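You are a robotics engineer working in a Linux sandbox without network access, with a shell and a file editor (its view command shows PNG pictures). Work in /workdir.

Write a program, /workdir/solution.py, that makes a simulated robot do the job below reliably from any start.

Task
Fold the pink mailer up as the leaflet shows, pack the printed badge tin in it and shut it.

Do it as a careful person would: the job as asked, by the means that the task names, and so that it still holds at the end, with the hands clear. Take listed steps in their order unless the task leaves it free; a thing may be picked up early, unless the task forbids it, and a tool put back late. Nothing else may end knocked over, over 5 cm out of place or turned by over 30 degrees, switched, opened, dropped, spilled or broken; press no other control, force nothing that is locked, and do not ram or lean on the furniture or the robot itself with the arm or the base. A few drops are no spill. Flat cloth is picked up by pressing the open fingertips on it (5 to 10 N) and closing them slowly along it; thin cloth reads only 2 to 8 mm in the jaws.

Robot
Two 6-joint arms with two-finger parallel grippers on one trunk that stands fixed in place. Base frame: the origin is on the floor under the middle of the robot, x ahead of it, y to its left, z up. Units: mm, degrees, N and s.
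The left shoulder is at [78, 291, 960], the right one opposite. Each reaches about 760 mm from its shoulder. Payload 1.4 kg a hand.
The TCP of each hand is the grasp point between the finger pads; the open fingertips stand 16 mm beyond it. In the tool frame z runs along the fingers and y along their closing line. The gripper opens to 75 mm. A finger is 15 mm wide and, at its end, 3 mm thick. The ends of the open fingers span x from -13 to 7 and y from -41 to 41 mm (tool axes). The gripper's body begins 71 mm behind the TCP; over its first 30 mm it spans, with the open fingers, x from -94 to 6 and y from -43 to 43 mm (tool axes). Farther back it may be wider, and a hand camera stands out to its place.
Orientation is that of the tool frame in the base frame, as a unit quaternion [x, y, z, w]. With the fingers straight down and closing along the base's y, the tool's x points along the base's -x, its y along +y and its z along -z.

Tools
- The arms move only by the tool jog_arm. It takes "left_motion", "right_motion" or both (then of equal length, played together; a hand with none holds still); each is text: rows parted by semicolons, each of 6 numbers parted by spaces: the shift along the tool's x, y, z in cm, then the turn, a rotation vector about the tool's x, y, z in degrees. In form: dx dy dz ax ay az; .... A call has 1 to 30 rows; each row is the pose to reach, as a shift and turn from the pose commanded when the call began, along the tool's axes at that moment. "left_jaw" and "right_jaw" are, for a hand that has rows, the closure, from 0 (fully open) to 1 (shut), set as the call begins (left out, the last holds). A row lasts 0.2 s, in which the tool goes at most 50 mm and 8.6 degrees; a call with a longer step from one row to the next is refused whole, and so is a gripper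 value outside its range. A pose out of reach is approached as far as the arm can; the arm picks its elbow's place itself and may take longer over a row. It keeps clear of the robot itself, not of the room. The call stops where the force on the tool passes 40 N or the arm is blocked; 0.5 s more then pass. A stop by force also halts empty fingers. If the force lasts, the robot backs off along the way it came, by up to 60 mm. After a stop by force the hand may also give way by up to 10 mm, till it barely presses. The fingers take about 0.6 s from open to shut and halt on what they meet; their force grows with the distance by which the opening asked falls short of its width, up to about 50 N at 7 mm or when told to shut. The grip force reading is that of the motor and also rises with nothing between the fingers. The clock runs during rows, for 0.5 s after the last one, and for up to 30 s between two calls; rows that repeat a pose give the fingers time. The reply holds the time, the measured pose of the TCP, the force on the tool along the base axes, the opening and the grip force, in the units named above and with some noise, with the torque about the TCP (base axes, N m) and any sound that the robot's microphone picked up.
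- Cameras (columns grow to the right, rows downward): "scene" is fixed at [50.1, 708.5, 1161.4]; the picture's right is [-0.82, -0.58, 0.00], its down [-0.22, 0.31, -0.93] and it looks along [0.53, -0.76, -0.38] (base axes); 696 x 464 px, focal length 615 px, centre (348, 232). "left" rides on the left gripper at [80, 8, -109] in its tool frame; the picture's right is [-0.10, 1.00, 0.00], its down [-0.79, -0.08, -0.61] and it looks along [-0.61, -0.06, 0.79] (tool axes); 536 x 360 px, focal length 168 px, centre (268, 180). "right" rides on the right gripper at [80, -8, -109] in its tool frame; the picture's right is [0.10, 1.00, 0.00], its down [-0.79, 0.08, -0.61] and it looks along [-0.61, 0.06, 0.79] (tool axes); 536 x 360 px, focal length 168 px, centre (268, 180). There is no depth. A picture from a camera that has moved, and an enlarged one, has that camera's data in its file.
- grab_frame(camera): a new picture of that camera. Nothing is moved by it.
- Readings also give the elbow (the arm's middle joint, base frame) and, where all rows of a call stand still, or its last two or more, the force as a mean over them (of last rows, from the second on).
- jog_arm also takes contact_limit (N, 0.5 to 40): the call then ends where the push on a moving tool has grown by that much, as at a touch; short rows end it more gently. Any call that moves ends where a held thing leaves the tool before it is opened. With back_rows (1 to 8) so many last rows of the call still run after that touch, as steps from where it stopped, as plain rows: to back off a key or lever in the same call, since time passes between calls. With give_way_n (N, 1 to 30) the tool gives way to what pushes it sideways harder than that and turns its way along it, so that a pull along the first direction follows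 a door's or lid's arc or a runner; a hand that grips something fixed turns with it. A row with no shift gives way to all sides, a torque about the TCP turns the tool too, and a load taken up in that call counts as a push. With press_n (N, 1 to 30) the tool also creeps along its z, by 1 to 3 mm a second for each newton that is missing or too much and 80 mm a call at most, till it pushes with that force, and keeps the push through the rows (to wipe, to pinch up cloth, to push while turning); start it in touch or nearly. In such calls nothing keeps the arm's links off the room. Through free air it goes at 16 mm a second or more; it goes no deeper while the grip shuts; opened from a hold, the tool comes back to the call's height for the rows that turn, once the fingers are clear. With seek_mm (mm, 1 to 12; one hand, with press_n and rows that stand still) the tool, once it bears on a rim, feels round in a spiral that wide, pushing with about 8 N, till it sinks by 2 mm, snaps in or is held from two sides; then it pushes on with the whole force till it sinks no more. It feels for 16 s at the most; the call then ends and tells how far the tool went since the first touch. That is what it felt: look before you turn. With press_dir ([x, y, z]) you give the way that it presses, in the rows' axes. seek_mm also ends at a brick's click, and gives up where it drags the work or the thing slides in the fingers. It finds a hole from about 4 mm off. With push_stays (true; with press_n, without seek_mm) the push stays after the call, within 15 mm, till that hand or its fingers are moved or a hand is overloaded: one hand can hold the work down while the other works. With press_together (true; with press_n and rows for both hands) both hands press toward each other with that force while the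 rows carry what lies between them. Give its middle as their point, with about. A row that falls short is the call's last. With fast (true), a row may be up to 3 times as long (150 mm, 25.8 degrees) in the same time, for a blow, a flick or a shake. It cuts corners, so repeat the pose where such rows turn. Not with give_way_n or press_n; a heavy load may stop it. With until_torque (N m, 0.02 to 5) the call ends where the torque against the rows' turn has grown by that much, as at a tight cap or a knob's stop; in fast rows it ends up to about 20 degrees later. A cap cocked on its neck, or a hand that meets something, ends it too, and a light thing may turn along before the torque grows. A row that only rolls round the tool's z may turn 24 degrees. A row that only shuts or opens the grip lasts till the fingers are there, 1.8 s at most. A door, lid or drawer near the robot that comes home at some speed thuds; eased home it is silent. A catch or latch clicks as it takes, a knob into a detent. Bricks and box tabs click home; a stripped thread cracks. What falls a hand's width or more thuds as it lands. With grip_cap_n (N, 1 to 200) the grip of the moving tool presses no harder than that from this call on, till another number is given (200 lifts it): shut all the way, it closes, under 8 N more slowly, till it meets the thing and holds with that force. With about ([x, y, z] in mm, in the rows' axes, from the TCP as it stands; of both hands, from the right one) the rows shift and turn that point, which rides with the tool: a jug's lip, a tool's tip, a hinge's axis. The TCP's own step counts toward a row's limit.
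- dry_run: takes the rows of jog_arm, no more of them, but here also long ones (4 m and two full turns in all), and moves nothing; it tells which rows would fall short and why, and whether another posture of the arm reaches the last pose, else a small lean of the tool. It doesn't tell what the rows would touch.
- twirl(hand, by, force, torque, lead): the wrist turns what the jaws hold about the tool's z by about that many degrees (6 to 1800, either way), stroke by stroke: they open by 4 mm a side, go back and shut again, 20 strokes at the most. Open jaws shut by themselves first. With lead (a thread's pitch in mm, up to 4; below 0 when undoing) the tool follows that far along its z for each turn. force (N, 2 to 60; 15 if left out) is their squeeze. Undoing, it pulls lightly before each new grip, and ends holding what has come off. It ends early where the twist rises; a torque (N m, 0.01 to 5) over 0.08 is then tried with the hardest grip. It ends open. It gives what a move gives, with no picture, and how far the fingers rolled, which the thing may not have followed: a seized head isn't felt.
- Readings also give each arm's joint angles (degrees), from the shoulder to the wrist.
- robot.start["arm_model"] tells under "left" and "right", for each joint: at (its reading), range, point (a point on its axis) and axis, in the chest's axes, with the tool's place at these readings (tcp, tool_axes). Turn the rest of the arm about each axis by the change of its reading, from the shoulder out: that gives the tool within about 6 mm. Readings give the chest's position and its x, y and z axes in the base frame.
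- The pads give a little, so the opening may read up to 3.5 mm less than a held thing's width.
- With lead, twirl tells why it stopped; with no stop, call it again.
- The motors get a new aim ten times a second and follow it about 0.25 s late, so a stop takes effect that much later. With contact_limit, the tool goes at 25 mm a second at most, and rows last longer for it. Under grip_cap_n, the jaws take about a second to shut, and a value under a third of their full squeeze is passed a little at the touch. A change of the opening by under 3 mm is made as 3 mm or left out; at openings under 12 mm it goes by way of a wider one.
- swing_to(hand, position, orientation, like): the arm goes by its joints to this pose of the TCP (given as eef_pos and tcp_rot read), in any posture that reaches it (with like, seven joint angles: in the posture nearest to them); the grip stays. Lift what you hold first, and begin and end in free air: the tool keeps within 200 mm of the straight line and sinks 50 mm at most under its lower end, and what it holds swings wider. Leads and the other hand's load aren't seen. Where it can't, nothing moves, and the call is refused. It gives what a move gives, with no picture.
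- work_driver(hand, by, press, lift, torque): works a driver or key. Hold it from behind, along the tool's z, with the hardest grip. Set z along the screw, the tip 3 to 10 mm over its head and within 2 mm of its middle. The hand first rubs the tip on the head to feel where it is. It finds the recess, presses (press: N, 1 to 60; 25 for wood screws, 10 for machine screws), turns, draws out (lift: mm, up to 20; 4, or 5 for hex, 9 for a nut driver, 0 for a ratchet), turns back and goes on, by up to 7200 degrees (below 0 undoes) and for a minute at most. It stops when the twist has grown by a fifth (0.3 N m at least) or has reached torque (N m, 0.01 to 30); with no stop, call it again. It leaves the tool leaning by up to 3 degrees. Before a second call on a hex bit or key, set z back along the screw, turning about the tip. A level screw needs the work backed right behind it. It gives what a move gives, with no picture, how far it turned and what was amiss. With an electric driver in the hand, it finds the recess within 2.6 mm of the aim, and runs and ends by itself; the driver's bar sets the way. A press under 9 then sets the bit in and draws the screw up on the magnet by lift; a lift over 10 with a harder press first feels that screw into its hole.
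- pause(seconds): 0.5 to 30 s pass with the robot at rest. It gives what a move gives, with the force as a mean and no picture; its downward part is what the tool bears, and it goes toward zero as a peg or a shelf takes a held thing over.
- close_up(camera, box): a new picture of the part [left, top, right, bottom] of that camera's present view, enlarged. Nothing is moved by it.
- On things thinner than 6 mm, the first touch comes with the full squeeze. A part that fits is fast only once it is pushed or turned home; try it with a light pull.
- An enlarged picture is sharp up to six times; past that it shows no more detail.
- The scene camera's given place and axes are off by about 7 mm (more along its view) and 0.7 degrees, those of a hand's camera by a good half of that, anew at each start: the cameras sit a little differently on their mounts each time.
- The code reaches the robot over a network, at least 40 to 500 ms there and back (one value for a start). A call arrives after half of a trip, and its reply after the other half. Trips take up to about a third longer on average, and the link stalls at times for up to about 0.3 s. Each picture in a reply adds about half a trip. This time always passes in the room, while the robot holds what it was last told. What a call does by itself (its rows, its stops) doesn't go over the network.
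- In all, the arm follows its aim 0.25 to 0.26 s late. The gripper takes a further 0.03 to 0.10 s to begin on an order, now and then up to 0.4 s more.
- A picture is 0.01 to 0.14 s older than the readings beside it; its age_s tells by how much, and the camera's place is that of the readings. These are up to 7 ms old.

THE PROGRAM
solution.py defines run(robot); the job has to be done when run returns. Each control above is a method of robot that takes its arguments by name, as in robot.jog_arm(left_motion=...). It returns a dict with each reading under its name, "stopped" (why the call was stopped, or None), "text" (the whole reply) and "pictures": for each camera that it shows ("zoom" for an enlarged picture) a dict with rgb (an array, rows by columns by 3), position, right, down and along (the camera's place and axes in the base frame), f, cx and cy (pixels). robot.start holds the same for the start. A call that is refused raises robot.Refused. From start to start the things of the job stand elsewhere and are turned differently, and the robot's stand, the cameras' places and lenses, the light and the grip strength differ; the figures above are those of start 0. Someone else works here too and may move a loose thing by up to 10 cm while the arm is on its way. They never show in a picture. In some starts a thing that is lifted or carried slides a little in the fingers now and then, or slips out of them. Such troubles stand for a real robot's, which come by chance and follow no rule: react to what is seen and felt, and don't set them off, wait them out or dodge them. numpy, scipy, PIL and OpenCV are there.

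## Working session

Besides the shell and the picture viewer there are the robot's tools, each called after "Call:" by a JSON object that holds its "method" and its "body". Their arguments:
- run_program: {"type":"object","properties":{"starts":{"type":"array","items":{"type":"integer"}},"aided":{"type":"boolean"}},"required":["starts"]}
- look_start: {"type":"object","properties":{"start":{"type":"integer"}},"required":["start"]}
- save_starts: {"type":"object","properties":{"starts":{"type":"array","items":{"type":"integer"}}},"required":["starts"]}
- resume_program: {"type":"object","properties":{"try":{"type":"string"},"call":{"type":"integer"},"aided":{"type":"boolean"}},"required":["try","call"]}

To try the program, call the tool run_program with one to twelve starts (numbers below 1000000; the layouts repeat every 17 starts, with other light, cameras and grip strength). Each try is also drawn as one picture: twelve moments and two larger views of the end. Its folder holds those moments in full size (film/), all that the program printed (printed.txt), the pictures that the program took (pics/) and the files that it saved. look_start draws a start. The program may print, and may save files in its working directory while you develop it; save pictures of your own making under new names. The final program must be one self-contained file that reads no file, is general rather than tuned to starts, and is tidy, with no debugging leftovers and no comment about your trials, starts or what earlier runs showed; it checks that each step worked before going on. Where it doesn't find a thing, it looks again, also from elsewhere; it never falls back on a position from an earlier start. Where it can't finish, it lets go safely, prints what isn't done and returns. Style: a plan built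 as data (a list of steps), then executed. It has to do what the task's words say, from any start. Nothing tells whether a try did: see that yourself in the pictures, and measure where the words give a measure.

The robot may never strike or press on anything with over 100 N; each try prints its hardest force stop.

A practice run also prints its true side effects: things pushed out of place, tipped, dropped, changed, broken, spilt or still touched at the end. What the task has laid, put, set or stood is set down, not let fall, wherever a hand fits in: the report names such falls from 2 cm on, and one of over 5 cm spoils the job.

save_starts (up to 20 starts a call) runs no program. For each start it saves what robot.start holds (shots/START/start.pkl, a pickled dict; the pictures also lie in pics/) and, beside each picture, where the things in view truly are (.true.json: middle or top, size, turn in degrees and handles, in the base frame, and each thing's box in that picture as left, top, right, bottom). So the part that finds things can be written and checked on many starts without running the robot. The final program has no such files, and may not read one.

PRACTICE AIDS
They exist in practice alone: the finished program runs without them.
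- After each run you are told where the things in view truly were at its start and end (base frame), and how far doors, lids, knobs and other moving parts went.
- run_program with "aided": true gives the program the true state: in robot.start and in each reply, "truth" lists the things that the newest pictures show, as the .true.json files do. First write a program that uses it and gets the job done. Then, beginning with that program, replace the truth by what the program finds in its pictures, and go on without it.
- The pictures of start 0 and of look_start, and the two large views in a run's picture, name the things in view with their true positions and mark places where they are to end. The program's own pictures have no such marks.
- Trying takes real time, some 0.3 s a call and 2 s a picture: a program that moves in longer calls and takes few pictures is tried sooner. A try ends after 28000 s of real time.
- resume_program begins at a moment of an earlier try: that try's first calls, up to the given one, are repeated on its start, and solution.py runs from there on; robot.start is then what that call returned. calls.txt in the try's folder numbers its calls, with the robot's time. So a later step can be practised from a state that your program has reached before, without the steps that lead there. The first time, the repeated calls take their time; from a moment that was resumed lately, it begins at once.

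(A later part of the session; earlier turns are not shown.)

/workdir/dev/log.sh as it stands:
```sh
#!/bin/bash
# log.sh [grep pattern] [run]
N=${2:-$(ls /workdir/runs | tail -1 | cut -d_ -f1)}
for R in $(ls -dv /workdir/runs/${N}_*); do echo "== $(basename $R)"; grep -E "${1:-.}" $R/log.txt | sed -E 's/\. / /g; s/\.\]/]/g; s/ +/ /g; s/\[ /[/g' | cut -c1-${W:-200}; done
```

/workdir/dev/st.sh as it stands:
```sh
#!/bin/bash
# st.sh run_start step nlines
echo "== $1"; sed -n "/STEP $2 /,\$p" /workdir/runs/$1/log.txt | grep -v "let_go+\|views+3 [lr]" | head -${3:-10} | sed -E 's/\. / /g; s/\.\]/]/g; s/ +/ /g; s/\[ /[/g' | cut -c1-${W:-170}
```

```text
truly, parts that move: pink mailer left lid wing turns from 90 (shut) to 0 (open) degrees: 0 at the start, -5.8 to 165.8 on the way, 89.1 at the end; pink mailer lid turns from 90 (shut) to 0 (open) degrees: -0 at the start, -6.3 to 91.4 on the way, 90.4 at the end; pink mailer left back ear turns from 90 (shut) to 0 (open) degrees: 0 at the start, -73.2 to 172 on the way, 89.5 at the end; pink mailer back wall turns from 90 (shut) to 0 (open) degrees: -0 at the start, -0 to 160.8 on the way, 91 at the end; pink mailer tuck flap turns from 90 (shut) to 0 (open) degrees: -0 at the start, -18.8 to 148.7 on the way, 89.2 at the end; pink mailer right lid wing turns from 90 (shut) to 0 (open) degrees: 0 at the start, -4.3 to 165.5 on the way, 92.9 at the end; pink mailer left outer wall turns from 90 (shut) to 0 (open) degrees: -0 at the start, -10 to 90.1 on the way, 89.5 at the end; pink mailer left wall top turns from 90 (shut) to 0 (open) degrees: 0 at the start, 0 to 98.9 on the way, 91.4 at the end

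start 4: the program ran to its end; ended at 370 s after 227 calls; force stops 0; side effects: none; picture: runs/059_start4/film.png
truly, at the start (base frame, mm): pink mailer middle [369.0, 231.0, 741.0], turned 35.0 degrees; printed badge tin middle [361.0, -168.0, 752.0], turned 177.0 degrees; pink mailer inside top [366.0, 234.0, 743.0], turned 35.0 degrees; pink mailer left front ear middle [321.0, 98.0, 741.0], turned to -0.0 degrees (shut 90.0, open 0.0); pink mailer back wall middle [321.0, 299.0, 741.0], turned to -0.0 degrees (shut 90.0, open 0.0); pink mailer left inner wall middle [222.0, 128.0, 741.0], turned to 0.0 degrees (shut 90.0, open 0.0); pink mailer left back ear middle [228.0, 232.0, 741.0], turned to 0.0 degrees (shut 90.0, open 0.0); pink mailer left outer wall middle [270.0, 162.0, 741.0], turned to -0.0 degrees (shut 90.0, open 0.0); pink mailer left wall top middle [246.0, 145.0, 741.0], turned to 0.0 degrees (shut 90.0, open 0.0); pink mailer lid middle [275.0, 366.0, 741.0], turned to -0.0 degrees (shut 90.0, open 0.0); pink mailer front wall middle [416.0, 163.0, 741.0], turned to 0.0 degrees (shut 90.0, open 0.0); pink mailer right back ear middle [416.0, 363.0, 741.0], turned to 0.0 degrees (shut 90.0, open 0.0); pink mailer left lid wing middle [191.0, 309.0, 741.0], turned to 0.0 degrees (shut 90.0, open 0.0); pink mailer right outer wall middle [467.0, 299.0, 741.0], turned to -0.0 degrees (shut 90.0, open 0.0); pink mailer right lid wing middle [357.0, 424.0, 741.0], turned to 0.0 degrees (shut 90.0, open 0.0); pink mailer right wall top middle [492.0, 316.0, 741.0], turned to 0.0 degrees (shut 90.0, open 0.0)
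truly, at the end (base frame, mm): pink mailer middle [245.0, 62.0, 741.0], turned -82.0 degrees; printed badge tin middle [470.0, -289.0, 752.0], turned 90.0 degrees; pink mailer inside top [249.0, 62.0, 743.0], turned -82.0 degrees; pink mailer right inner wall middle [271.0, -116.0, 742.0], turned to 0.0 degrees (shut 90.0, open 0.0); pink mailer right wall top middle [267.0, -87.0, 742.0], turned to 0.3 degrees (shut 90.0, open 0.0); pink mailer left back ear middle [309.0, 187.0, 742.0], turned to 0.0 degrees (shut 90.0, open 0.0); pink mailer right back ear middle [342.0, -40.0, 742.0], turned to 0.0 degrees (shut 90.0, open 0.0); pink mailer left lid wing middle [394.0, 186.0, 742.0], turned to 0.2 degrees (shut 90.0, open 0.0); pink mailer right outer wall middle [262.0, -57.0, 742.0], turned to 0.0 degrees (shut 90.0, open 0.0); pink mailer left inner wall middle [219.0, 239.0, 742.0], turned to 0.0 degrees (shut 90.0, open 0.0); pink mailer left wall top middle [223.0, 210.0, 742.0], turned to 0.0 degrees (shut 90.0, open 0.0); pink mailer right lid wing middle [423.0, -15.0, 742.0], turned to 0.1 degrees (shut 90.0, open 0.0); pink mailer left outer wall middle [227.0, 180.0, 742.0], turned to 0.0 degrees (shut 90.0, open 0.0); pink mailer right front ear middle [181.0, -64.0, 742.0], turned to 0.0 degrees (shut 90.0, open 0.0); pink mailer lid middle [408.0, 85.0, 742.0], turned to -0.0 degrees (shut 90.0, open 0.0); pink mailer back wall middle [327.0, 74.0, 742.0], turned to 0.0 degrees (shut 90.0, open 0.0)
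truly, parts that move: pink mailer left front ear turns from 90 (shut) to 0 (open) degrees: -0 at the start, -0 to -0 on the way, 0 at the end; pink mailer back wall turns from 90 (shut) to 0 (open) degrees: -0 at the start, -0 to -0 on the way, 0 at the end; pink mailer left inner wall turns from 90 (shut) to 0 (open) degrees: 0 at the start, 0 to 0 on the way, 0 at the end; pink mailer left back ear turns from 90 (shut) to 0 (open) degrees: 0 at the start, 0 to 0 on the way, 0 at the end; pink mailer left outer wall turns from 90 (shut) to 0 (open) degrees: -0 at the start, -0 to -0 on the way, 0 at the end; pink mailer left wall top turns from 90 (shut) to 0 (open) degrees: 0 at the start, 0 to 0 on the way, 0 at the end; pink mailer lid turns from 90 (shut) to 0 (open) degrees: -0 at the start, -0 to -0 on the way, -0 at the end; pink mailer front wall turns from 90 (shut) to 0 (open) degrees: 0 at the start, 0 to 0.1 on the way, 0.1 at the end
GAVE UP 4 lift the back wall right hand out of reach, approached as far as the arm can: row 2 (row 2: the arm would meet the robot's body; short by 5.0 mm and 1.0 degrees)

start 5: the program ran to its end; ended at 1164 s after 550 calls; force stops 1, the hardest at 84 N; side effects: none; picture: runs/059_start5/film.png
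truly, at the start (base frame, mm): pink mailer middle [353.0, 272.0, 741.0], turned -94.0 degrees; printed badge tin middle [410.0, -36.0, 752.0], turned -76.0 degrees; pink mailer inside top [357.0, 272.0, 743.0], turned -94.0 degrees; pink mailer left front ear middle [280.0, 393.0, 741.0], turned to -0.0 degrees (shut 90.0, open 0.0); pink mailer front wall middle [270.0, 278.0, 741.0], turned to 0.0 degrees (shut 90.0, open 0.0); pink mailer left outer wall middle [362.0, 392.0, 741.0], turned to -0.0 degrees (shut 90.0, open 0.0); pink mailer left wall top middle [364.0, 422.0, 741.0], turned to 0.0 degrees (shut 90.0, open 0.0); pink mailer left inner wall middle [366.0, 451.0, 741.0], turned to 0.0 degrees (shut 90.0, open 0.0); pink mailer right front ear middle [263.0, 164.0, 741.0], turned to -0.0 degrees (shut 90.0, open 0.0); pink mailer left back ear middle [443.0, 381.0, 741.0], turned to 0.0 degrees (shut 90.0, open 0.0); pink mailer back wall middle [436.0, 266.0, 741.0], turned to -0.0 degrees (shut 90.0, open 0.0); pink mailer right outer wall middle [344.0, 153.0, 741.0], turned to -0.0 degrees (shut 90.0, open 0.0); pink mailer right wall top middle [342.0, 123.0, 741.0], turned to 0.0 degrees (shut 90.0, open 0.0); pink mailer right back ear middle [426.0, 152.0, 741.0], turned to 0.0 degrees (shut 90.0, open 0.0); pink mailer right inner wall middle [340.0, 94.0, 741.0], turned to 0.0 degrees (shut 90.0, open 0.0); pink mailer left lid wing middle [525.0, 361.0, 741.0], turned to 0.0 degrees (shut 90.0, open 0.0)
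truly, at the end (base frame, mm): pink mailer middle [450.0, -216.0, 741.0], turned -127.0 degrees; printed badge tin middle [468.0, -189.0, 755.0], turned -129.0 degrees; pink mailer inside top [453.0, -218.0, 743.0], turned -127.0 degrees; pink mailer front wall middle [405.0, -182.0, 768.0], turned to 89.4 degrees (shut 90.0, open 0.0); pink mailer right wall top middle [396.0, -288.0, 794.0], turned to 94.3 degrees (shut 90.0, open 0.0); pink mailer tuck flap middle [527.0, -273.0, 921.0], turned to -0.6 degrees (shut 90.0, open 0.0); pink mailer lid middle [509.0, -260.0, 847.0], turned to -16.8 degrees (shut 90.0, open 0.0); pink mailer right lid wing middle [448.0, -341.0, 848.0], turned to 1.1 degrees (shut 90.0, open 0.0); pink mailer left wall top middle [504.0, -144.0, 795.0], turned to 90.5 degrees (shut 90.0, open 0.0); pink mailer right inner wall middle [398.0, -285.0, 768.0], turned to 84.9 degrees (shut 90.0, open 0.0); pink mailer right outer wall middle [394.0, -291.0, 768.0], turned to 89.5 degrees (shut 90.0, open 0.0); pink mailer left inner wall middle [502.0, -147.0, 768.0], turned to 88.8 degrees (shut 90.0, open 0.0); pink mailer right back ear middle [422.0, -307.0, 767.0], turned to 89.5 degrees (shut 90.0, open 0.0); pink mailer left lid wing middle [571.0, -180.0, 848.0], turned to -5.4 degrees (shut 90.0, open 0.0); pink mailer left outer wall middle [506.0, -141.0, 768.0], turned to 89.5 degrees (shut 90.0, open 0.0); pink mailer back wall middle [496.0, -250.0, 768.0], turned to 89.7 degrees (shut 90.0, open 0.0)
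truly, parts that move: pink mailer left front ear turns from 90 (shut) to 0 (open) degrees: -0 at the start, -39.7 to 172 on the way, 89.5 at the end; pink mailer front wall turns from 90 (shut) to 0 (open) degrees: 0 at the start, 0 to 149.8 on the way, 89.4 at the end; pink mailer left outer wall turns from 90 (shut) to 0 (open) degrees: -0 at the start, -4 to 90 on the way, 89.5 at the end; pink mailer left wall top turns from 90 (shut) to 0 (open) degrees: 0 at the start, 0 to 98.4 on the way, 90.5 at the end; pink mailer left inner wall turns from 90 (shut) to 0 (open) degrees: 0 at the start, 0 to 109.6 on the way, 88.8 at the end; pink mailer right front ear turns from 90 (shut) to 0 (open) degrees: -0 at the start, -39.2 to 172 on the way, 89.5 at the end; pink mailer left back ear turns from 90 (shut) to 0 (open) degrees: 0 at the start, -73.6 to 160.7 on the way, 89.5 at the end; pink mailer back wall turns from 90 (shut) to 0 (open) degrees: -0 at the start, -0 to 160.9 on the way, 89.7 at the end
GAVE UP 23 bend the left wing the mailer is not to be seen as expected

start 7: the program ran to its end; ended at 1508 s after 705 calls; force stops 1, the hardest at 40 N; side effects: none; picture: runs/059_start7/film.png
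truly, at the start (base frame, mm): pink mailer middle [414.0, 132.0, 741.0], turned -99.0 degrees; printed badge tin middle [447.0, -219.0, 752.0], turned 117.0 degrees; pink mailer inside top [418.0, 131.0, 743.0], turned -99.0 degrees; pink mailer left front ear middle [350.0, 257.0, 741.0], turned to -0.0 degrees (shut 90.0, open 0.0); pink mailer front wall middle [332.0, 144.0, 741.0], turned to 0.0 degrees (shut 90.0, open 0.0); pink mailer left outer wall middle [432.0, 250.0, 741.0], turned to -0.0 degrees (shut 90.0, open 0.0); pink mailer left wall top middle [437.0, 280.0, 741.0], turned to 0.0 degrees (shut 90.0, open 0.0); pink mailer left inner wall middle [441.0, 309.0, 741.0], turned to 0.0 degrees (shut 90.0, open 0.0); pink mailer right front ear middle [316.0, 31.0, 741.0], turned to -0.0 degrees (shut 90.0, open 0.0); pink mailer right inner wall middle [387.0, -45.0, 741.0], turned to 0.0 degrees (shut 90.0, open 0.0); pink mailer left back ear middle [512.0, 233.0, 741.0], turned to 0.0 degrees (shut 90.0, open 0.0); pink mailer right wall top middle [391.0, -16.0, 741.0], turned to 0.0 degrees (shut 90.0, open 0.0); pink mailer back wall middle [496.0, 119.0, 741.0], turned to -0.0 degrees (shut 90.0, open 0.0); pink mailer right outer wall middle [396.0, 13.0, 741.0], turned to -0.0 degrees (shut 90.0, open 0.0); pink mailer right back ear middle [477.0, 6.0, 741.0], turned to 0.0 degrees (shut 90.0, open 0.0); pink mailer left lid wing middle [593.0, 207.0, 741.0], turned to 0.0 degrees (shut 90.0, open 0.0)
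truly, at the end (base frame, mm): pink mailer middle [418.0, -13.0, 741.0], turned -93.0 degrees; printed badge tin middle [412.0, -16.0, 755.0], turned 86.0 degrees; pink mailer inside top [422.0, -13.0, 743.0], turned -93.0 degrees; pink mailer right lid wing middle [412.0, -95.0, 811.0], turned to 88.0 degrees (shut 90.0, open 0.0); pink mailer left lid wing middle [421.0, 69.0, 811.0], turned to 90.6 degrees (shut 90.0, open 0.0); pink mailer right wall top middle [413.0, -103.0, 795.0], turned to 89.6 degrees (shut 90.0, open 0.0); pink mailer left wall top middle [423.0, 77.0, 795.0], turned to 90.5 degrees (shut 90.0, open 0.0); pink mailer right outer wall middle [413.0, -106.0, 768.0], turned to 89.5 degrees (shut 90.0, open 0.0); pink mailer left outer wall middle [423.0, 81.0, 768.0], turned to 89.5 degrees (shut 90.0, open 0.0); pink mailer left inner wall middle [422.0, 74.0, 768.0], turned to 88.7 degrees (shut 90.0, open 0.0); pink mailer left back ear middle [454.0, 76.0, 766.0], turned to 89.5 degrees (shut 90.0, open 0.0); pink mailer tuck flap middle [363.0, -10.0, 849.0], turned to 59.1 degrees (shut 90.0, open 0.0); pink mailer lid middle [429.0, -13.0, 826.0], turned to 53.2 degrees (shut 90.0, open 0.0); pink mailer front wall middle [362.0, -10.0, 768.0], turned to 90.8 degrees (shut 90.0, open 0.0); pink mailer back wall middle [474.0, -16.0, 768.0], turned to 91.3 degrees (shut 90.0, open 0.0); mailer leaflet middle [797.0, 54.0, 873.0], turned -84.0 degrees
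truly, parts that move: pink mailer left front ear turns from 90 (shut) to 0 (open) degrees: -0 at the start, -37.9 to 172 on the way, 89.5 at the end; pink mailer front wall turns from 90 (shut) to 0 (open) degrees: 0 at the start, 0 to 149.3 on the way, 90.8 at the end; pink mailer left outer wall turns from 90 (shut) to 0 (open) degrees: -0 at the start, -0 to 90.1 on the way, 89.5 at the end; pink mailer left wall top turns from 90 (shut) to 0 (open) degrees: 0 at the start, 0 to 99.1 on the way, 90.5 at the end; pink mailer left inner wall turns from 90 (shut) to 0 (open) degrees: 0 at the start, 0 to 107.7 on the way, 88.7 at the end; pink mailer right front ear turns from 90 (shut) to 0 (open) degrees: -0 at the start, -36.5 to 172 on the way, 89.5 at the end; pink mailer right inner wall turns from 90 (shut) to 0 (open) degrees: 0 at the start, 0 to 108.9 on the way, 89.6 at the end; pink mailer left back ear turns from 90 (shut) to 0 (open) degrees: 0 at the start, -72.7 to 157.6 on the way, 89.5 at the end
GAVE UP 32 tuck the flap in it doesn't stay as it should

start 10: the program ran to its end; ended at 1642 s after 655 calls; force stops 0; side effects: none; picture: runs/059_start10/film.png
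truly, at the start (base frame, mm): pink mailer middle [350.0, 52.0, 741.0], turned -93.0 degrees; printed badge tin middle [387.0, -255.0, 752.0], turned 137.0 degrees; pink mailer inside top [354.0, 52.0, 743.0], turned -93.0 degrees; pink mailer front wall middle [267.0, 56.0, 741.0], turned to 0.0 degrees (shut 90.0, open 0.0); pink mailer right inner wall middle [341.0, -127.0, 741.0], turned to 0.0 degrees (shut 90.0, open 0.0); pink mailer left outer wall middle [356.0, 172.0, 741.0], turned to -0.0 degrees (shut 90.0, open 0.0); pink mailer left front ear middle [274.0, 171.0, 741.0], turned to -0.0 degrees (shut 90.0, open 0.0); pink mailer right wall top middle [343.0, -98.0, 741.0], turned to 0.0 degrees (shut 90.0, open 0.0); pink mailer back wall middle [433.0, 48.0, 741.0], turned to -0.0 degrees (shut 90.0, open 0.0); pink mailer left wall top middle [357.0, 202.0, 741.0], turned to 0.0 degrees (shut 90.0, open 0.0); pink mailer right outer wall middle [344.0, -68.0, 741.0], turned to -0.0 degrees (shut 90.0, open 0.0); pink mailer left back ear middle [437.0, 163.0, 741.0], turned to 0.0 degrees (shut 90.0, open 0.0); pink mailer right front ear middle [263.0, -58.0, 741.0], turned to -0.0 degrees (shut 90.0, open 0.0); pink mailer left inner wall middle [359.0, 231.0, 741.0], turned to 0.0 degrees (shut 90.0, open 0.0); pink mailer right back ear middle [426.0, -66.0, 741.0], turned to 0.0 degrees (shut 90.0, open 0.0); pink mailer lid middle [514.0, 44.0, 741.0], turned to -0.0 degrees (shut 90.0, open 0.0)
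truly, at the end (base frame, mm): pink mailer middle [393.0, 0.0, 741.0], turned -96.0 degrees; printed badge tin middle [392.0, 1.0, 755.0], turned 84.0 degrees; pink mailer inside top [397.0, -1.0, 743.0], turned -96.0 degrees; pink mailer right wall top middle [384.0, -90.0, 794.0], turned to 90.8 degrees (shut 90.0, open 0.0); pink mailer left wall top middle [403.0, 89.0, 794.0], turned to 91.3 degrees (shut 90.0, open 0.0); pink mailer right lid wing middle [382.0, -82.0, 782.0], turned to 89.2 degrees (shut 90.0, open 0.0); pink mailer left lid wing middle [400.0, 81.0, 782.0], turned to 90.2 degrees (shut 90.0, open 0.0); pink mailer right outer wall middle [383.0, -93.0, 768.0], turned to 89.5 degrees (shut 90.0, open 0.0); pink mailer left outer wall middle [404.0, 93.0, 768.0], turned to 89.5 degrees (shut 90.0, open 0.0); pink mailer right inner wall middle [384.0, -86.0, 768.0], turned to 88.4 degrees (shut 90.0, open 0.0); pink mailer left inner wall middle [403.0, 86.0, 768.0], turned to 88.0 degrees (shut 90.0, open 0.0); pink mailer lid middle [394.0, 0.0, 801.0], turned to 82.6 degrees (shut 90.0, open 0.0); pink mailer tuck flap middle [340.0, 5.0, 784.0], turned to 96.0 degrees (shut 90.0, open 0.0); pink mailer back wall middle [449.0, -6.0, 768.0], turned to 91.0 degrees (shut 90.0, open 0.0); pink mailer front wall middle [337.0, 6.0, 768.0], turned to 89.4 degrees (shut 90.0, open 0.0); mailer leaflet middle [748.0, -20.0, 873.0], turned -89.0 degrees
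truly, parts that move: pink mailer front wall turns from 90 (shut) to 0 (open) degrees: 0 at the start, 0 to 146.8 on the way, 89.4 at the end; pink mailer right inner wall turns from 90 (shut) to 0 (open) degrees: 0 at the start, 0 to 107 on the way, 88.4 at the end; pink mailer left outer wall turns from 90 (shut) to 0 (open) degrees: -0 at the start, -0 to 89.8 on the way, 89.5 at the end; pink mailer left front ear turns from 90 (shut) to 0 (open) degrees: -0 at the start, -28.8 to 172 on the way, 89.5 at the end; pink mailer right wall top turns from 90 (shut) to 0 (open) degrees: 0 at the start, -0.3 to 98.3 on the way, 90.8 at the end; pink mailer back wall turns from 90 (shut) to 0 (open) degrees: -0 at the start, -0 to 161.1 on the way, 91 at the end; pink mailer left wall top turns from 90 (shut) to 0 (open) degrees: 0 at the start, 0 to 98.6 on the way, 91.3 at the end; pink mailer right outer wall turns from 90 (shut) to 0 (open) degrees: -0 at the start, -0 to 89.8 on the way, 89.5 at the end

start 12: the program ran to its end; ended at 1526 s after 750 calls; force stops 1, the hardest at 238 N; side effects: none; picture: runs/059_start12/film.png
truly, at the start (base frame, mm): pink mailer middle [409.0, 108.0, 741.0], turned -116.0 degrees; printed badge tin middle [450.0, -115.0, 752.0], turned 138.0 degrees; pink mailer inside top [413.0, 106.0, 743.0], turned -116.0 degrees; pink mailer right inner wall middle [331.0, -53.0, 741.0], turned to 0.0 degrees (shut 90.0, open 0.0); pink mailer right wall top middle [344.0, -27.0, 741.0], turned to 0.0 degrees (shut 90.0, open 0.0); pink mailer right outer wall middle [357.0, 0.0, 741.0], turned to -0.0 degrees (shut 90.0, open 0.0); pink mailer right back ear middle [433.0, -31.0, 741.0], turned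 to 0.0 degrees (shut 90.0, open 0.0); pink mailer right front ear middle [286.0, 40.0, 741.0], turned to -0.0 degrees (shut 90.0, open 0.0); pink mailer front wall middle [335.0, 144.0, 741.0], turned to 0.0 degrees (shut 90.0, open 0.0); pink mailer left front ear middle [386.0, 247.0, 741.0], turned to -0.0 degrees (shut 90.0, open 0.0); pink mailer right lid wing middle [514.0, -56.0, 741.0], turned to 0.0 degrees (shut 90.0, open 0.0); pink mailer back wall middle [484.0, 71.0, 741.0], turned to -0.0 degrees (shut 90.0, open 0.0); pink mailer left outer wall middle [462.0, 216.0, 741.0], turned to -0.0 degrees (shut 90.0, open 0.0); pink mailer left wall top middle [475.0, 243.0, 741.0], turned to 0.0 degrees (shut 90.0, open 0.0); pink mailer left inner wall middle [488.0, 269.0, 741.0], turned to 0.0 degrees (shut 90.0, open 0.0); pink mailer lid middle [557.0, 36.0, 741.0], turned to -0.0 degrees (shut 90.0, open 0.0)
truly, at the end (base frame, mm): pink mailer middle [413.0, 4.0, 741.0], turned -91.0 degrees; printed badge tin middle [411.0, 5.0, 755.0], turned 89.0 degrees; pink mailer right lid wing middle [410.0, -79.0, 811.0], turned to 87.6 degrees (shut 90.0, open 0.0); pink mailer right wall top middle [411.0, -87.0, 794.0], turned to 91.0 degrees (shut 90.0, open 0.0); pink mailer left lid wing middle [413.0, 83.0, 812.0], turned to 98.2 degrees (shut 90.0, open 0.0); pink mailer left wall top middle [414.0, 94.0, 794.0], turned to 90.6 degrees (shut 90.0, open 0.0); pink mailer right outer wall middle [411.0, -90.0, 768.0], turned to 89.5 degrees (shut 90.0, open 0.0); pink mailer right inner wall middle [411.0, -83.0, 768.0], turned to 88.2 degrees (shut 90.0, open 0.0); pink mailer left outer wall middle [414.0, 97.0, 768.0], turned to 89.5 degrees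 (shut 90.0, open 0.0); pink mailer right back ear middle [442.0, -87.0, 766.0], turned to 89.5 degrees (shut 90.0, open 0.0); pink mailer tuck flap middle [357.0, 5.0, 849.0], turned to 57.8 degrees (shut 90.0, open 0.0); pink mailer lid middle [423.0, 3.0, 826.0], turned to 53.3 degrees (shut 90.0, open 0.0); pink mailer front wall middle [356.0, 5.0, 768.0], turned to 90.8 degrees (shut 90.0, open 0.0); pink mailer back wall middle [468.0, 3.0, 768.0], turned to 91.3 degrees (shut 90.0, open 0.0); mailer leaflet middle [792.0, 268.0, 873.0], turned -95.0 degrees
truly, parts that move: pink mailer right inner wall turns from 90 (shut) to 0 (open) degrees: 0 at the start, 0 to 104.9 on the way, 88.2 at the end; pink mailer right wall top turns from 90 (shut) to 0 (open) degrees: 0 at the start, -0.3 to 98.3 on the way, 91 at the end; pink mailer right outer wall turns from 90 (shut) to 0 (open) degrees: -0 at the start, -5.2 to 89.7 on the way, 89.5 at the end; pink mailer right back ear turns from 90 (shut) to 0 (open) degrees: 0 at the start, -72.9 to 172 on the way, 89.5 at the end; pink mailer right front ear turns from 90 (shut) to 0 (open) degrees: -0 at the start, -35 to 172 on the way, 89.5 at the end; pink mailer front wall turns from 90 (shut) to 0 (open) degrees: 0 at the start, 0 to 148.8 on the way, 90.8 at the end; pink mailer left front ear turns from 90 (shut) to 0 (open) degrees: -0 at the start, -35.9 to 172 on the way, 89.5 at the end; pink mailer right lid wing turns from 90 (shut) to 0 (open) degrees: 0 at the start, -4.7 to 167.6 on the way, 87.6 at the end
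GAVE UP 32 tuck the flap in it doesn't stay as it should

start 13: the program ran to its end; ended at 1150 s after 580 calls; force stops 2, the hardest at 174 N; side effects: none; picture: runs/059_start13/film.png
truly, at the start (base frame, mm): pink mailer middle [420.0, 148.0, 741.0], turned -98.0 degrees; printed badge tin middle [464.0, -148.0, 752.0], turned -80.0 degrees; pink mailer inside top [424.0, 148.0, 743.0], turned -98.0 degrees; pink mailer left front ear middle [356.0, 273.0, 741.0], turned to -0.0 degrees (shut 90.0, open 0.0); pink mailer left outer wall middle [437.0, 267.0, 741.0], turned to -0.0 degrees (shut 90.0, open 0.0); pink mailer left wall top middle [441.0, 297.0, 741.0], turned to 0.0 degrees (shut 90.0, open 0.0); pink mailer left inner wall middle [446.0, 326.0, 741.0], turned to 0.0 degrees (shut 90.0, open 0.0); pink mailer front wall middle [338.0, 160.0, 741.0], turned to 0.0 degrees (shut 90.0, open 0.0); pink mailer left back ear middle [517.0, 250.0, 741.0], turned to 0.0 degrees (shut 90.0, open 0.0); pink mailer back wall middle [503.0, 136.0, 741.0], turned to -0.0 degrees (shut 90.0, open 0.0); pink mailer left lid wing middle [599.0, 225.0, 741.0], turned to 0.0 degrees (shut 90.0, open 0.0); pink mailer right front ear middle [323.0, 46.0, 741.0], turned to -0.0 degrees (shut 90.0, open 0.0); pink mailer right outer wall middle [403.0, 29.0, 741.0], turned to -0.0 degrees (shut 90.0, open 0.0); pink mailer lid middle [583.0, 125.0, 741.0], turned to -0.0 degrees (shut 90.0, open 0.0); pink mailer right wall top middle [399.0, 0.0, 741.0], turned to 0.0 degrees (shut 90.0, open 0.0); pink mailer right back ear middle [485.0, 23.0, 741.0], turned to 0.0 degrees (shut 90.0, open 0.0)
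truly, at the end (base frame, mm): pink mailer middle [443.0, -223.0, 742.0], turned -129.0 degrees; printed badge tin middle [445.0, -177.0, 755.0], turned -129.0 degrees; pink mailer inside top [446.0, -226.0, 743.0], turned -129.0 degrees; pink mailer right wall top middle [386.0, -294.0, 794.0], turned to 94.9 degrees (shut 90.0, open 0.0); pink mailer front wall middle [399.0, -188.0, 768.0], turned to 89.4 degrees (shut 90.0, open 0.0); pink mailer tuck flap middle [517.0, -282.0, 922.0], turned to -0.6 degrees (shut 90.0, open 0.0); pink mailer lid middle [499.0, -268.0, 847.0], turned to -17.2 degrees (shut 90.0, open 0.0); pink mailer right lid wing middle [436.0, -347.0, 848.0], turned to 1.2 degrees (shut 90.0, open 0.0); pink mailer right inner wall middle [389.0, -291.0, 768.0], turned to 84.3 degrees (shut 90.0, open 0.0); pink mailer right outer wall middle [384.0, -296.0, 768.0], turned to 89.5 degrees (shut 90.0, open 0.0); pink mailer left wall top middle [499.0, -153.0, 794.0], turned to 90.6 degrees (shut 90.0, open 0.0); pink mailer right back ear middle [411.0, -313.0, 767.0], turned to 89.5 degrees (shut 90.0, open 0.0); pink mailer back wall middle [487.0, -258.0, 768.0], turned to 90.4 degrees (shut 90.0, open 0.0); pink mailer left inner wall middle [497.0, -156.0, 768.0], turned to 88.6 degrees (shut 90.0, open 0.0); pink mailer left lid wing middle [563.0, -190.0, 848.0], turned to -2.4 degrees (shut 90.0, open 0.0); pink mailer left outer wall middle [501.0, -150.0, 768.0], turned to 89.5 degrees (shut 90.0, open 0.0)
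truly, parts that move: pink mailer left front ear turns from 90 (shut) to 0 (open) degrees: -0 at the start, -43.4 to 172 on the way, 89.5 at the end; pink mailer left outer wall turns from 90 (shut) to 0 (open) degrees: -0 at the start, -6.9 to 90 on the way, 89.5 at the end; pink mailer left wall top turns from 90 (shut) to 0 (open) degrees: 0 at the start, 0 to 98.7 on the way, 90.6 at the end; pink mailer left inner wall turns from 90 (shut) to 0 (open) degrees: 0 at the start, 0 to 107 on the way, 88.6 at the end; pink mailer front wall turns from 90 (shut) to 0 (open) degrees: 0 at the start, 0 to 150.9 on the way, 89.4 at the end; pink mailer left back ear turns from 90 (shut) to 0 (open) degrees: 0 at the start, -74.8 to 171.7 on the way, 89.5 at the end; pink mailer back wall turns from 90 (shut) to 0 (open) degrees: -0 at the start, -0 to 161.2 on the way, 90.4 at the end; pink mailer left lid wing turns from 90 (shut) to 0 (open) degrees: 0 at the start, -8 to 6.2 on the way, -2.4 at the end
GAVE UP 23 bend the left wing the mailer is not to be seen as expected

start 14: the program ran to its end; ended at 1543 s after 715 calls; force stops 0; side effects: none; picture: runs/059_start14/film.png
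truly, at the start (base frame, mm): pink mailer middle [470.0, 161.0, 741.0], turned -76.0 degrees; printed badge tin middle [520.0, -170.0, 752.0], turned 20.0 degrees; pink mailer inside top [474.0, 162.0, 743.0], turned -76.0 degrees; pink mailer front wall middle [390.0, 141.0, 741.0], turned to 0.0 degrees (shut 90.0, open 0.0); pink mailer left front ear middle [363.0, 252.0, 741.0], turned to -0.0 degrees (shut 90.0, open 0.0); pink mailer left outer wall middle [441.0, 277.0, 741.0], turned to -0.0 degrees (shut 90.0, open 0.0); pink mailer left wall top middle [434.0, 306.0, 741.0], turned to 0.0 degrees (shut 90.0, open 0.0); pink mailer left inner wall middle [427.0, 334.0, 741.0], turned to 0.0 degrees (shut 90.0, open 0.0); pink mailer right front ear middle [418.0, 30.0, 741.0], turned to -0.0 degrees (shut 90.0, open 0.0); pink mailer left back ear middle [522.0, 292.0, 741.0], turned to 0.0 degrees (shut 90.0, open 0.0); pink mailer back wall middle [551.0, 181.0, 741.0], turned to -0.0 degrees (shut 90.0, open 0.0); pink mailer right outer wall middle [499.0, 44.0, 741.0], turned to -0.0 degrees (shut 90.0, open 0.0); pink mailer right wall top middle [506.0, 15.0, 741.0], turned to 0.0 degrees (shut 90.0, open 0.0); pink mailer right back ear middle [577.0, 69.0, 741.0], turned to 0.0 degrees (shut 90.0, open 0.0); pink mailer right inner wall middle [513.0, -13.0, 741.0], turned to 0.0 degrees (shut 90.0, open 0.0); pink mailer left lid wing middle [606.0, 299.0, 741.0], turned to 0.0 degrees (shut 90.0, open 0.0)
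truly, at the end (base frame, mm): pink mailer middle [390.0, 0.0, 741.0], turned -89.0 degrees; printed badge tin middle [390.0, 3.0, 755.0], turned 90.0 degrees; pink mailer inside top [394.0, 0.0, 743.0], turned -89.0 degrees; pink mailer right lid wing middle [390.0, -83.0, 811.0], turned to 88.4 degrees (shut 90.0, open 0.0); pink mailer right wall top middle [392.0, -90.0, 794.0], turned to 90.5 degrees (shut 90.0, open 0.0); pink mailer left lid wing middle [387.0, 81.0, 811.0], turned to 92.1 degrees (shut 90.0, open 0.0); pink mailer left wall top middle [388.0, 90.0, 794.0], turned to 91.1 degrees (shut 90.0, open 0.0); pink mailer right outer wall middle [392.0, -94.0, 768.0], turned to 89.5 degrees (shut 90.0, open 0.0); pink mailer right inner wall middle [392.0, -86.0, 768.0], turned to 88.7 degrees (shut 90.0, open 0.0); pink mailer left outer wall middle [388.0, 93.0, 768.0], turned to 89.5 degrees (shut 90.0, open 0.0); pink mailer right back ear middle [423.0, -90.0, 766.0], turned to 89.5 degrees (shut 90.0, open 0.0); pink mailer left inner wall middle [388.0, 86.0, 768.0], turned to 88.1 degrees (shut 90.0, open 0.0); pink mailer tuck flap middle [335.0, -1.0, 848.0], turned to 60.8 degrees (shut 90.0, open 0.0); pink mailer lid middle [401.0, 0.0, 826.0], turned to 53.3 degrees (shut 90.0, open 0.0); pink mailer front wall middle [334.0, -1.0, 768.0], turned to 90.8 degrees (shut 90.0, open 0.0); pink mailer back wall middle [446.0, 1.0, 768.0], turned to 91.3 degrees (shut 90.0, open 0.0)
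truly, parts that move: pink mailer front wall turns from 90 (shut) to 0 (open) degrees: 0 at the start, 0 to 150.5 on the way, 90.8 at the end; pink mailer left front ear turns from 90 (shut) to 0 (open) degrees: -0 at the start, -42.7 to 172 on the way, 89.5 at the end; pink mailer left outer wall turns from 90 (shut) to 0 (open) degrees: -0 at the start, -0 to 90 on the way, 89.5 at the end; pink mailer left wall top turns from 90 (shut) to 0 (open) degrees: 0 at the start, -0.3 to 98.8 on the way, 91.1 at the end; pink mailer left inner wall turns from 90 (shut) to 0 (open) degrees: 0 at the start, 0 to 106.9 on the way, 88.1 at the end; pink mailer right front ear turns from 90 (shut) to 0 (open) degrees: -0 at the start, -42.3 to 172 on the way, 89.5 at the end; pink mailer left back ear turns from 90 (shut) to 0 (open) degrees: 0 at the start, -74.6 to 172 on the way, 89.5 at the end; pink mailer back wall turns from 90 (shut) to 0 (open) degrees: -0 at the start, -0 to 161.2 on the way, 91.3 at the end
GAVE UP 32 tuck the flap in it doesn't stay as it should

start 16: the program ran to its end; ended at 1065 s after 476 calls; force stops 1, the hardest at 40 N; side effects: none; picture: runs/059_start16/film.png
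truly, at the start (base frame, mm): pink mailer middle [380.0, 241.0, 741.0], turned -76.0 degrees; printed badge tin middle [387.0, -121.0, 752.0], turned -165.0 degrees; pink mailer inside top [384.0, 242.0, 743.0], turned -76.0 degrees; pink mailer left wall top middle [345.0, 386.0, 741.0], turned to 0.0 degrees (shut 90.0, open 0.0); pink mailer left outer wall middle [352.0, 357.0, 741.0], turned to -0.0 degrees (shut 90.0, open 0.0); pink mailer left front ear middle [274.0, 333.0, 741.0], turned to -0.0 degrees (shut 90.0, open 0.0); pink mailer left inner wall middle [338.0, 415.0, 741.0], turned to 0.0 degrees (shut 90.0, open 0.0); pink mailer left back ear middle [432.0, 372.0, 741.0], turned to 0.0 degrees (shut 90.0, open 0.0); pink mailer front wall middle [300.0, 221.0, 741.0], turned to 0.0 degrees (shut 90.0, open 0.0); pink mailer back wall middle [461.0, 261.0, 741.0], turned to -0.0 degrees (shut 90.0, open 0.0); pink mailer left lid wing middle [517.0, 379.0, 741.0], turned to 0.0 degrees (shut 90.0, open 0.0); pink mailer lid middle [540.0, 280.0, 741.0], turned to -0.0 degrees (shut 90.0, open 0.0); pink mailer right front ear middle [328.0, 110.0, 741.0], turned to -0.0 degrees (shut 90.0, open 0.0); pink mailer right outer wall middle [409.0, 124.0, 741.0], turned to -0.0 degrees (shut 90.0, open 0.0); pink mailer right back ear middle [487.0, 149.0, 741.0], turned to 0.0 degrees (shut 90.0, open 0.0); pink mailer right wall top middle [416.0, 95.0, 741.0], turned to 0.0 degrees (shut 90.0, open 0.0)
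truly, at the end (base frame, mm): pink mailer middle [330.0, -106.0, 741.0], turned -34.0 degrees; printed badge tin middle [457.0, -288.0, 752.0], turned -90.0 degrees; pink mailer inside top [332.0, -102.0, 743.0], turned -34.0 degrees; pink mailer right inner wall middle [440.0, -179.0, 807.0], turned to 54.1 degrees (shut 90.0, open 0.0); pink mailer right lid wing middle [463.0, -89.0, 846.0], turned to 0.8 degrees (shut 90.0, open 0.0); pink mailer tuck flap middle [394.0, -8.0, 916.0], turned to -0.6 degrees (shut 90.0, open 0.0); pink mailer right wall top middle [443.0, -181.0, 779.0], turned to 8.6 degrees (shut 90.0, open 0.0); pink mailer right front ear middle [388.0, -191.0, 771.0], turned to 76.4 degrees (shut 90.0, open 0.0); pink mailer lid middle [378.0, -33.0, 844.0], turned to -10.0 degrees (shut 90.0, open 0.0); pink mailer right back ear middle [426.0, -125.0, 771.0], turned to 89.2 degrees (shut 90.0, open 0.0); pink mailer right outer wall middle [424.0, -169.0, 759.0], turned to 40.6 degrees (shut 90.0, open 0.0); pink mailer front wall middle [295.0, -158.0, 767.0], turned to 77.1 degrees (shut 90.0, open 0.0); pink mailer back wall middle [364.0, -54.0, 768.0], turned to 78.2 degrees (shut 90.0, open 0.0); pink mailer left lid wing middle [295.0, 25.0, 845.0], turned to -5.1 degrees (shut 90.0, open 0.0); pink mailer left front ear middle [234.0, -88.0, 772.0], turned to 89.5 degrees (shut 90.0, open 0.0); pink mailer left back ear middle [276.0, -25.0, 771.0], turned to 90.8 degrees (shut 90.0, open 0.0)
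truly, parts that move: pink mailer left wall top turns from 90 (shut) to 0 (open) degrees: 0 at the start, 0 to 5.7 on the way, 0.8 at the end; pink mailer left outer wall turns from 90 (shut) to 0 (open) degrees: -0 at the start, -10.4 to 53.5 on the way, 21.6 at the end; pink mailer left front ear turns from 90 (shut) to 0 (open) degrees: -0 at the start, -37.3 to 172 on the way, 89.5 at the end; pink mailer left inner wall turns from 90 (shut) to 0 (open) degrees: 0 at the start, 0 to 1.4 on the way, 0.9 at the end; pink mailer left back ear turns from 90 (shut) to 0 (open) degrees: 0 at the start, -74.7 to 171.6 on the way, 90.8 at the end; pink mailer front wall turns from 90 (shut) to 0 (open) degrees: 0 at the start, 0 to 149.2 on the way, 77.1 at the end; pink mailer back wall turns from 90 (shut) to 0 (open) degrees: -0 at the start, -0 to 161.2 on the way, 78.2 at the end; pink mailer left lid wing turns from 90 (shut) to 0 (open) degrees: 0 at the start, -10.8 to 7.1 on the way, -5.1 at the end
GAVE UP 19 roll the right side over the ears and lock it the mailer is not to be seen as expected
```

```bash
cd /workdir; W=150 dev/log.sh "SETBACK" 059 | sed 's/ (the readings.*//; s/the force on the tool passed its limit at//'; for s in 5 13; do dev/st.sh 059_start$s 22 12; done
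```

```text
== 059_start1
== 059_start2
[68] SETBACK drag+10 stopped in row 16 (left hand):  40 N
== 059_start3
[457] SETBACK roll_side+34 stopped in row 6 (left hand):  40 N
== 059_start4
[125] SETBACK take+3 right hand out of reach, approached as far as the arm can: row 6 (row 6: the arm would meet the robot's body; short by 6.0 mm and
[131] SETBACK let_go+9 right hand out of reach, approached as far as the arm can: row 1 (row 1: the arm would meet the robot's body; short by 9.0 mm a
[132] SETBACK let_go+9 right hand out of reach, approached as far as the arm can: row 1 (row 1: the arm would meet the robot's body; short by 8.0 mm a
[144] SETBACK take+3 right hand out of reach, approached as far as the arm can: row 4 (row 4: the arm would meet the robot's body; short by 9.0 mm and
[150] SETBACK let_go+9 right hand out of reach, approached as far as the arm can: row 1 (row 1: the arm would meet the robot's body; short by 7.0 mm a
[151] SETBACK let_go+9 right hand out of reach, approached as far as the arm can: row 1 (row 1: the arm would meet the robot's body; short by 7.0 mm a
[163] SETBACK take+3 right hand out of reach, approached as far as the arm can: row 3 (row 3: the arm would meet the robot's body; short by 16.0 mm an
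[169] SETBACK let_go+9 right hand out of reach, approached as far as the arm can: row 1 (row 1: the arm would meet the robot's body; short by 6.0 mm a
[170] SETBACK let_go+9 right hand out of reach, approached as far as the arm can: row 1 (row 1: the arm would meet the robot's body; short by 6.0 mm a
[182] SETBACK take+3 right hand out of reach, approached as far as the arm can: row 2 (row 2: the arm would meet the robot's body; short by 9.0 mm and
[188] SETBACK let_go+9 right hand out of reach, approached as far as the arm can: row 1 (row 1: the arm would meet the robot's body; short by 5.0 mm a
[189] SETBACK let_go+9 right hand out of reach, approached as far as the arm can: row 1 (row 1: the arm would meet the robot's body; short by 6.0 mm a
[201] SETBACK take+3 right hand out of reach, approached as far as the arm can: row 2 (row 2: the arm would meet the robot's body; short by 5.0 mm and
[207] SETBACK let_go+9 right hand out of reach, approached as far as the arm can: row 1 (row 1: the arm would meet the robot's body; short by 6.0 mm a
[208] SETBACK let_go+9 right hand out of reach, approached as far as the arm can: row 1 (row 1: the arm would meet the robot's body; short by 7.0 mm a
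[217] SETBACK views+3 right hand out of reach, approached as far as the arm can: row 2 (row 2: the arm would meet the robot's body; short by 5.0 mm an
== 059_start5
[143] SETBACK drag+9 stopped in row 8 (left hand):  84 N
[518] SETBACK bend_wing+7 left hand out of reach, approached as far as the arm can: row 9 (row 9: joint 4 at its end (1 is at the shoulder); short by 
[540] SETBACK views+3 the mailer is not to be seen as expected
== 059_start7
[374] SETBACK roll_side+34 stopped in row 6 (right hand):  40 N
[695] SETBACK views+3 it doesn't stay as it should
== 059_start10
== 059_start12
[154] SETBACK drag+9 stopped in row 8 (right hand):  238 N
[740] SETBACK views+3 it doesn't stay as it should
== 059_start13
[142] SETBACK drag+9 stopped in row 7 (left hand):  174 N
[526] SETBACK bend_wing+7 left hand out of reach, approached as far as the arm can: row 10 (row 10: joint 4 at its end (1 is at the shoulder); short b
[533] SETBACK let_go+9 stopped in row 1 (right hand):  40 N
[548] SETBACK bend_wing+7 left hand out of reach, approached as far as the arm can: row 10 (row 10: joint 4 at its end (1 is at the shoulder); short b
[570] SETBACK views+3 the mailer is not to be seen as expected
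== 059_start14
[705] SETBACK views+3 it doesn't stay as it should
== 059_start16
[444] SETBACK roll_side+26 stopped in row 2 (left hand):  40 N
[466] SETBACK views+3 the mailer is not to be seen as expected
== 059_start5
[504] STEP 22 bring the left wing within reach t=1085
[516] look[(0.95)] [389 40 -84] err [1 -1 -0] 
[517] STEP 23 bend the left wing t=1111
[518] SETBACK bend_wing+7 left hand out of reach, approached as far as the arm can: row 9 (row 9: joint 4 at its end (1 is at the shoulder); short by 6.0 mm and 0.0 degre
[540] SETBACK views+3 the mailer is not to be seen as expected
[540] look[(0.05), (0.05), (0.06)] [389 40 -84] err [-56 241 48] TILT 31 tuck=-7 lw=65 rt=90(94) ri=90(85)
[540] GAVE UP the mailer is not to be seen as expected
== 059_start13
[512] STEP 22 bring the left wing within reach t=1044
[524] look[(0.95)] [388 38 -84] err [7 2 -0] 
[525] STEP 23 bend the left wing t=1068
[526] SETBACK bend_wing+7 left hand out of reach, approached as far as the arm can: row 10 (row 10: joint 4 at its end (1 is at the shoulder); short by 14.0 mm and 0.0 de
[542] look[(0.97)] [387 24 -84] err [7 2 -0] rt=90(95) ri=90(84)
[548] SETBACK bend_wing+7 left hand out of reach, approached as far as the arm can: row 10 (row 10: joint 4 at its end (1 is at the shoulder); short by 8.0 mm and 0.0 deg
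[570] SETBACK views+3 the mailer is not to be seen as expected
[570] look[(0.04), (0.07), (0.07)] [387 24 -84] err [-50 241 48] TILT 28 tuck=-6 lw=65 rt=90(95) ri=90(84)
[570] GAVE UP the mailer is not to be seen as expected
[577] heard: thud
```

```bash
cd /workdir && for s in 7 12 14 10 1 2 3; do dev/st.sh 059_start$s 29 30 | grep -v "STEP 30\|GAVE" | sed -E 's/STEP ([0-9]+) .* t=/S\1 t=/' | tr '\n' ' '; echo; done; for s in 5 12 13; do dev/st.sh 059_start$s 6 7|cut -c1-130; done
```

```text
== 059_start7 [574] S29 t=1226 [579] crease_tuck+22 r aim [15 25 105] err [15 -8 -18] push [0 1 -6] gap 0.0 [585] look[(0.9)] [383 -37 -95] err [-14 3 0] lid=-17 tuck=69 rw=86 [589] crease_tuck+22 r aim [15 32 106] err [17 -12 -20] push [0 1 -6] gap 0.0 [595] look[(0.92)] [383 -37 -95] err [-14 3 0] tuck=73 [603] look[(0.92)] [386 -5 -96] err [-14 3 0]  [604] S31 t=1306 [613] look[(0.93)] [386 -3 -96] err [-14 5 0] lw=89 [628] look[(0.95)] [387 -3 -96] err [-13 5 0] lid=38 [629] S32 t=1364 [635] shut_lid+25 r aim [28 -20 86] err [2 -12 -3] push [0 -1 -1] gap 57.2 [636] shut_lid+25 r aim [28 -17 86] err [1 -13 -4] push [0 -1 -1] gap 51.4 [637] shut_lid+26 r aim [28 -22 66] err [1 -12 -2] push [-0 -1 -2] gap 51.4 [651] look[(0.95)] [391 -4 -95] err [-14 5 0] lid=52 tuck=61 [657] shut_lid+25 r aim [28 -21 85] err [2 -11 -4] push [-0 -0 -1] gap 57.0 [658] shut_lid+25 r aim [28 -18 86] err [2 -11 -5] push [-0 -0 -1] gap 51.1 [673] look[(0.95)] [397 -6 -93] err [-14 4 0]  [679] shut_lid+25 r aim [28 -21 85] err [1 -10 -5] push [-0 -0 -1] gap 57.1 [680] shut_lid+25 r aim [28 -18 85] err [1 -11 -5] push [-0 -0 -1] gap 51.1 [695] look[(0.96)] [404 -8 -92] err [-14 5 1]  [695] SETBACK views+3 it doesn't stay as it should 
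== 059_start12 [619] S29 t=1255 [624] crease_tuck+22 r aim [15 28 106] err [13 -6 -12] push [0 1 -6] gap 0.0 [630] look[(0.98)] [379 -39 -95] err [-4 -2 0] lid=-18 tuck=60 [634] crease_tuck+22 r aim [15 33 106] err [10 -9 -15] push [0 1 -6] gap 0.0 [640] look[(0.98)] [379 -39 -95] err [-4 -2 0] tuck=75 [648] look[(0.98)] [387 -1 -95] err [-3 -1 0] lw=102(98) [649] S31 t=1332 [658] look[(0.96)] [387 -0 -95] err [-3 0 0] lw=99 [673] look[(0.94)] [388 -1 -95] err [-4 0 0] lid=37 [674] S32 t=1390 [682] shut_lid+26 r aim [28 -23 66] err [-10 -0 14] push [0 -1 -2] gap 51.4 [685] reach_lid+4 l aim [-40 -30 75] err [8 17 19] push [0 0 -2] gap 0.0 [696] look[(0.95)] [390 9 -94] err [-3 -1 0] lid=51 tuck=60 [718] look[(0.96)] [400 7 -93] err [-3 0 0]  [740] look[(0.95)] [409 4 -91] err [-3 -0 0] lw=93(98) [740] SETBACK views+3 it doesn't stay as it should 
== 059_start14 [595] S29 t=1290 [600] crease_tuck+22 r aim [15 15 102] err [8 -1 -12] push [0 2 -6] gap 0.0 [606] look[(0.94)] [379 -41 -95] err [8 -0 -0] tuck=82 [614] look[(0.93)] [387 0 -94] err [7 0 0] lw=96(92) [615] S31 t=1341 [624] look[(0.96)] [387 2 -94] err [7 2 0] tuck=82(77) lw=91 [638] look[(0.97)] [388 1 -94] err [7 1 0] lid=37 tuck=76 [639] S32 t=1398 [647] shut_lid+26 r aim [28 -23 66] err [-10 -0 13] push [-0 -1 -2] gap 51.3 [650] reach_lid+4 l aim [-40 -30 76] err [7 16 20] push [0 0 -2] gap 0.0 [661] look[(0.97)] [381 11 -91] err [7 1 0] lid=51 tuck=62 [683] look[(0.97)] [388 7 -90] err [7 1 0]  [705] look[(0.98)] [397 1 -89] err [7 1 0]  [705] SETBACK views+3 it doesn't stay as it should 
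== 059_start10 [574] S29 t=1432 [585] look[(0.95)] [377 -40 -96] err [-5 -2 -0] tuck=77 lw=94(90) rw=85(89) [593] look[(0.93)] [390 0 -94] err [-4 -2 -0] lw=94(90) rw=85(89) [594] S31 t=1490 [603] look[(0.93)] [391 1 -94] err [-4 -1 -0] lw=89 [617] look[(0.96)] [391 1 -94] err [-5 -1 -0] lid=37 [618] S32 t=1555 [640] look[(0.94)] [389 -0 -96] err [-4 -1 -0] lid=81 tuck=85 [641] S33 t=1610 [654] look[(0.88)] [389 -1 -96] err [-4 -1 -0] lid=91(83) [655] END t=1642 
== 059_start1 [606] S29 t=1254 [611] crease_tuck+22 r aim [15 19 104] err [11 -5 -13] push [0 2 -6] gap 0.0 [617] look[(0.92)] [380 -40 -95] err [-5 -6 -1] lid=-10 tuck=78 lw=94(89) rt=90(85) [625] look[(0.91)] [389 -2 -95] err [-5 -6 -1] lw=94(89) rt=90(85) [626] S31 t=1302 [635] look[(0.95)] [389 -0 -95] err [-5 -4 -1] lw=88 rt=90(85) [649] look[(0.97)] [390 -0 -95] err [-5 -4 -1] lid=37 rt=90(85) [650] S32 t=1356 [672] look[(0.97)] [392 1 -96] err [-5 -5 -0] lid=91 tuck=85 rt=90(85) [673] S33 t=1401 [674] END t=1402 
== 059_start2 [621] S29 t=1275 [626] crease_tuck+22 r aim [15 12 101] err [8 3 -10] push [0 2 -6] gap 0.0 [632] look[(0.94)] [377 -40 -96] err [-5 -3 0] tuck=77 lw=94(87) [640] look[(0.95)] [389 -1 -95] err [-4 -2 0] lw=94(87) [641] S31 t=1323 [650] look[(0.94)] [389 1 -95] err [-4 -0 0] lw=86 [664] look[(0.95)] [388 1 -95] err [-5 -0 0] lid=35 [665] S32 t=1378 [687] look[(0.97)] [388 2 -96] err [-4 -1 0] lid=91 tuck=84 [688] S33 t=1421 [689] END t=1422 
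== 059_start3 [633] S29 t=1479 [644] look[(0.91)] [375 -43 -96] err [2 1 0] tuck=76 lw=97(89) rw=87(93) [652] look[(0.91)] [388 -1 -95] err [2 3 0] lw=96(89) rw=87(93) [653] S31 t=1534 [662] look[(0.92)] [389 2 -95] err [2 5 0] tuck=76(81) lw=88 rw=91 [676] look[(0.96)] [389 2 -95] err [2 5 1] lid=37 [677] S32 t=1594 [699] look[(0.93)] [390 1 -96] err [2 5 1] lid=82 tuck=87 [700] S33 t=1645 [713] look[(0.91)] [390 0 -96] err [2 5 1]  [726] look[(0.96)] [390 -0 -96] err [2 5 1] lid=91 [727] END t=1701 
== 059_start5
[116] STEP 6 crease the back wall t=238
[120] take+3 r aim [170 0 6] err [6 -7 -7] push [0 0 -28] gap 71.6
[133] look[(0.94)] [334 58 -90] err [0 -2 -0] back=96 lbe=-37 rbe=-24(-40)
[134] STEP 7 slide the blank forward t=306
[141] look[(0.92)] [334 58 -91] err [-0 -1 -0] rbe=-38
[143] SETBACK drag+9 stopped in row 8 (left hand): the force on the tool passed its limit at 84 N (the readings are from after the
[162] look[(0.76), (0.91)] [324 59 -88] err [-0 -1 -0] back=78 lid=-15(-18) tuck=-3 lbe=-34 lw=-2
== 059_start12
[127] STEP 6 crease the back wall t=244
[131] take+3 r aim [170 0 6] err [5 -8 -7] push [0 0 -28] gap 71.8
[144] look[(0.89)] [349 49 -88] err [-3 0 0] back=96 tuck=2 lbe=-36 rbe=-21(-38)
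[145] STEP 7 slide the blank forward t=311
[152] look[(0.91)] [348 49 -89] err [-4 0 0] rbe=-22(-38)
[154] SETBACK drag+9 stopped in row 8 (right hand): the force on the tool passed its limit at 238 N (the readings are from after t
[173] look[(0.68), (0.9)] [338 54 -91] err [-4 0 0] back=76 lid=-14(-17) tuck=-1 lbe=-30 lw=-1 rbe=-38
== 059_start13
[115] STEP 6 crease the back wall t=219
[119] take+3 r aim [170 -0 6] err [5 -9 -6] push [0 0 -28] gap 72.0
[132] look[(0.9)] [352 49 -91] err [7 2 0] back=96 lbe=-29(-41) rbe=-28(-41)
[133] STEP 7 slide the blank forward t=286
[140] look[(0.92)] [351 49 -91] err [7 2 -0] lbe=-38 rbe=-39
[142] SETBACK drag+9 stopped in row 7 (left hand): the force on the tool passed its limit at 174 N (the readings are from after th
[161] look[(0.72), (0.89)] [336 51 -89] err [6 2 -0] back=77 lid=-17 lw=-1 rbe=-33
```

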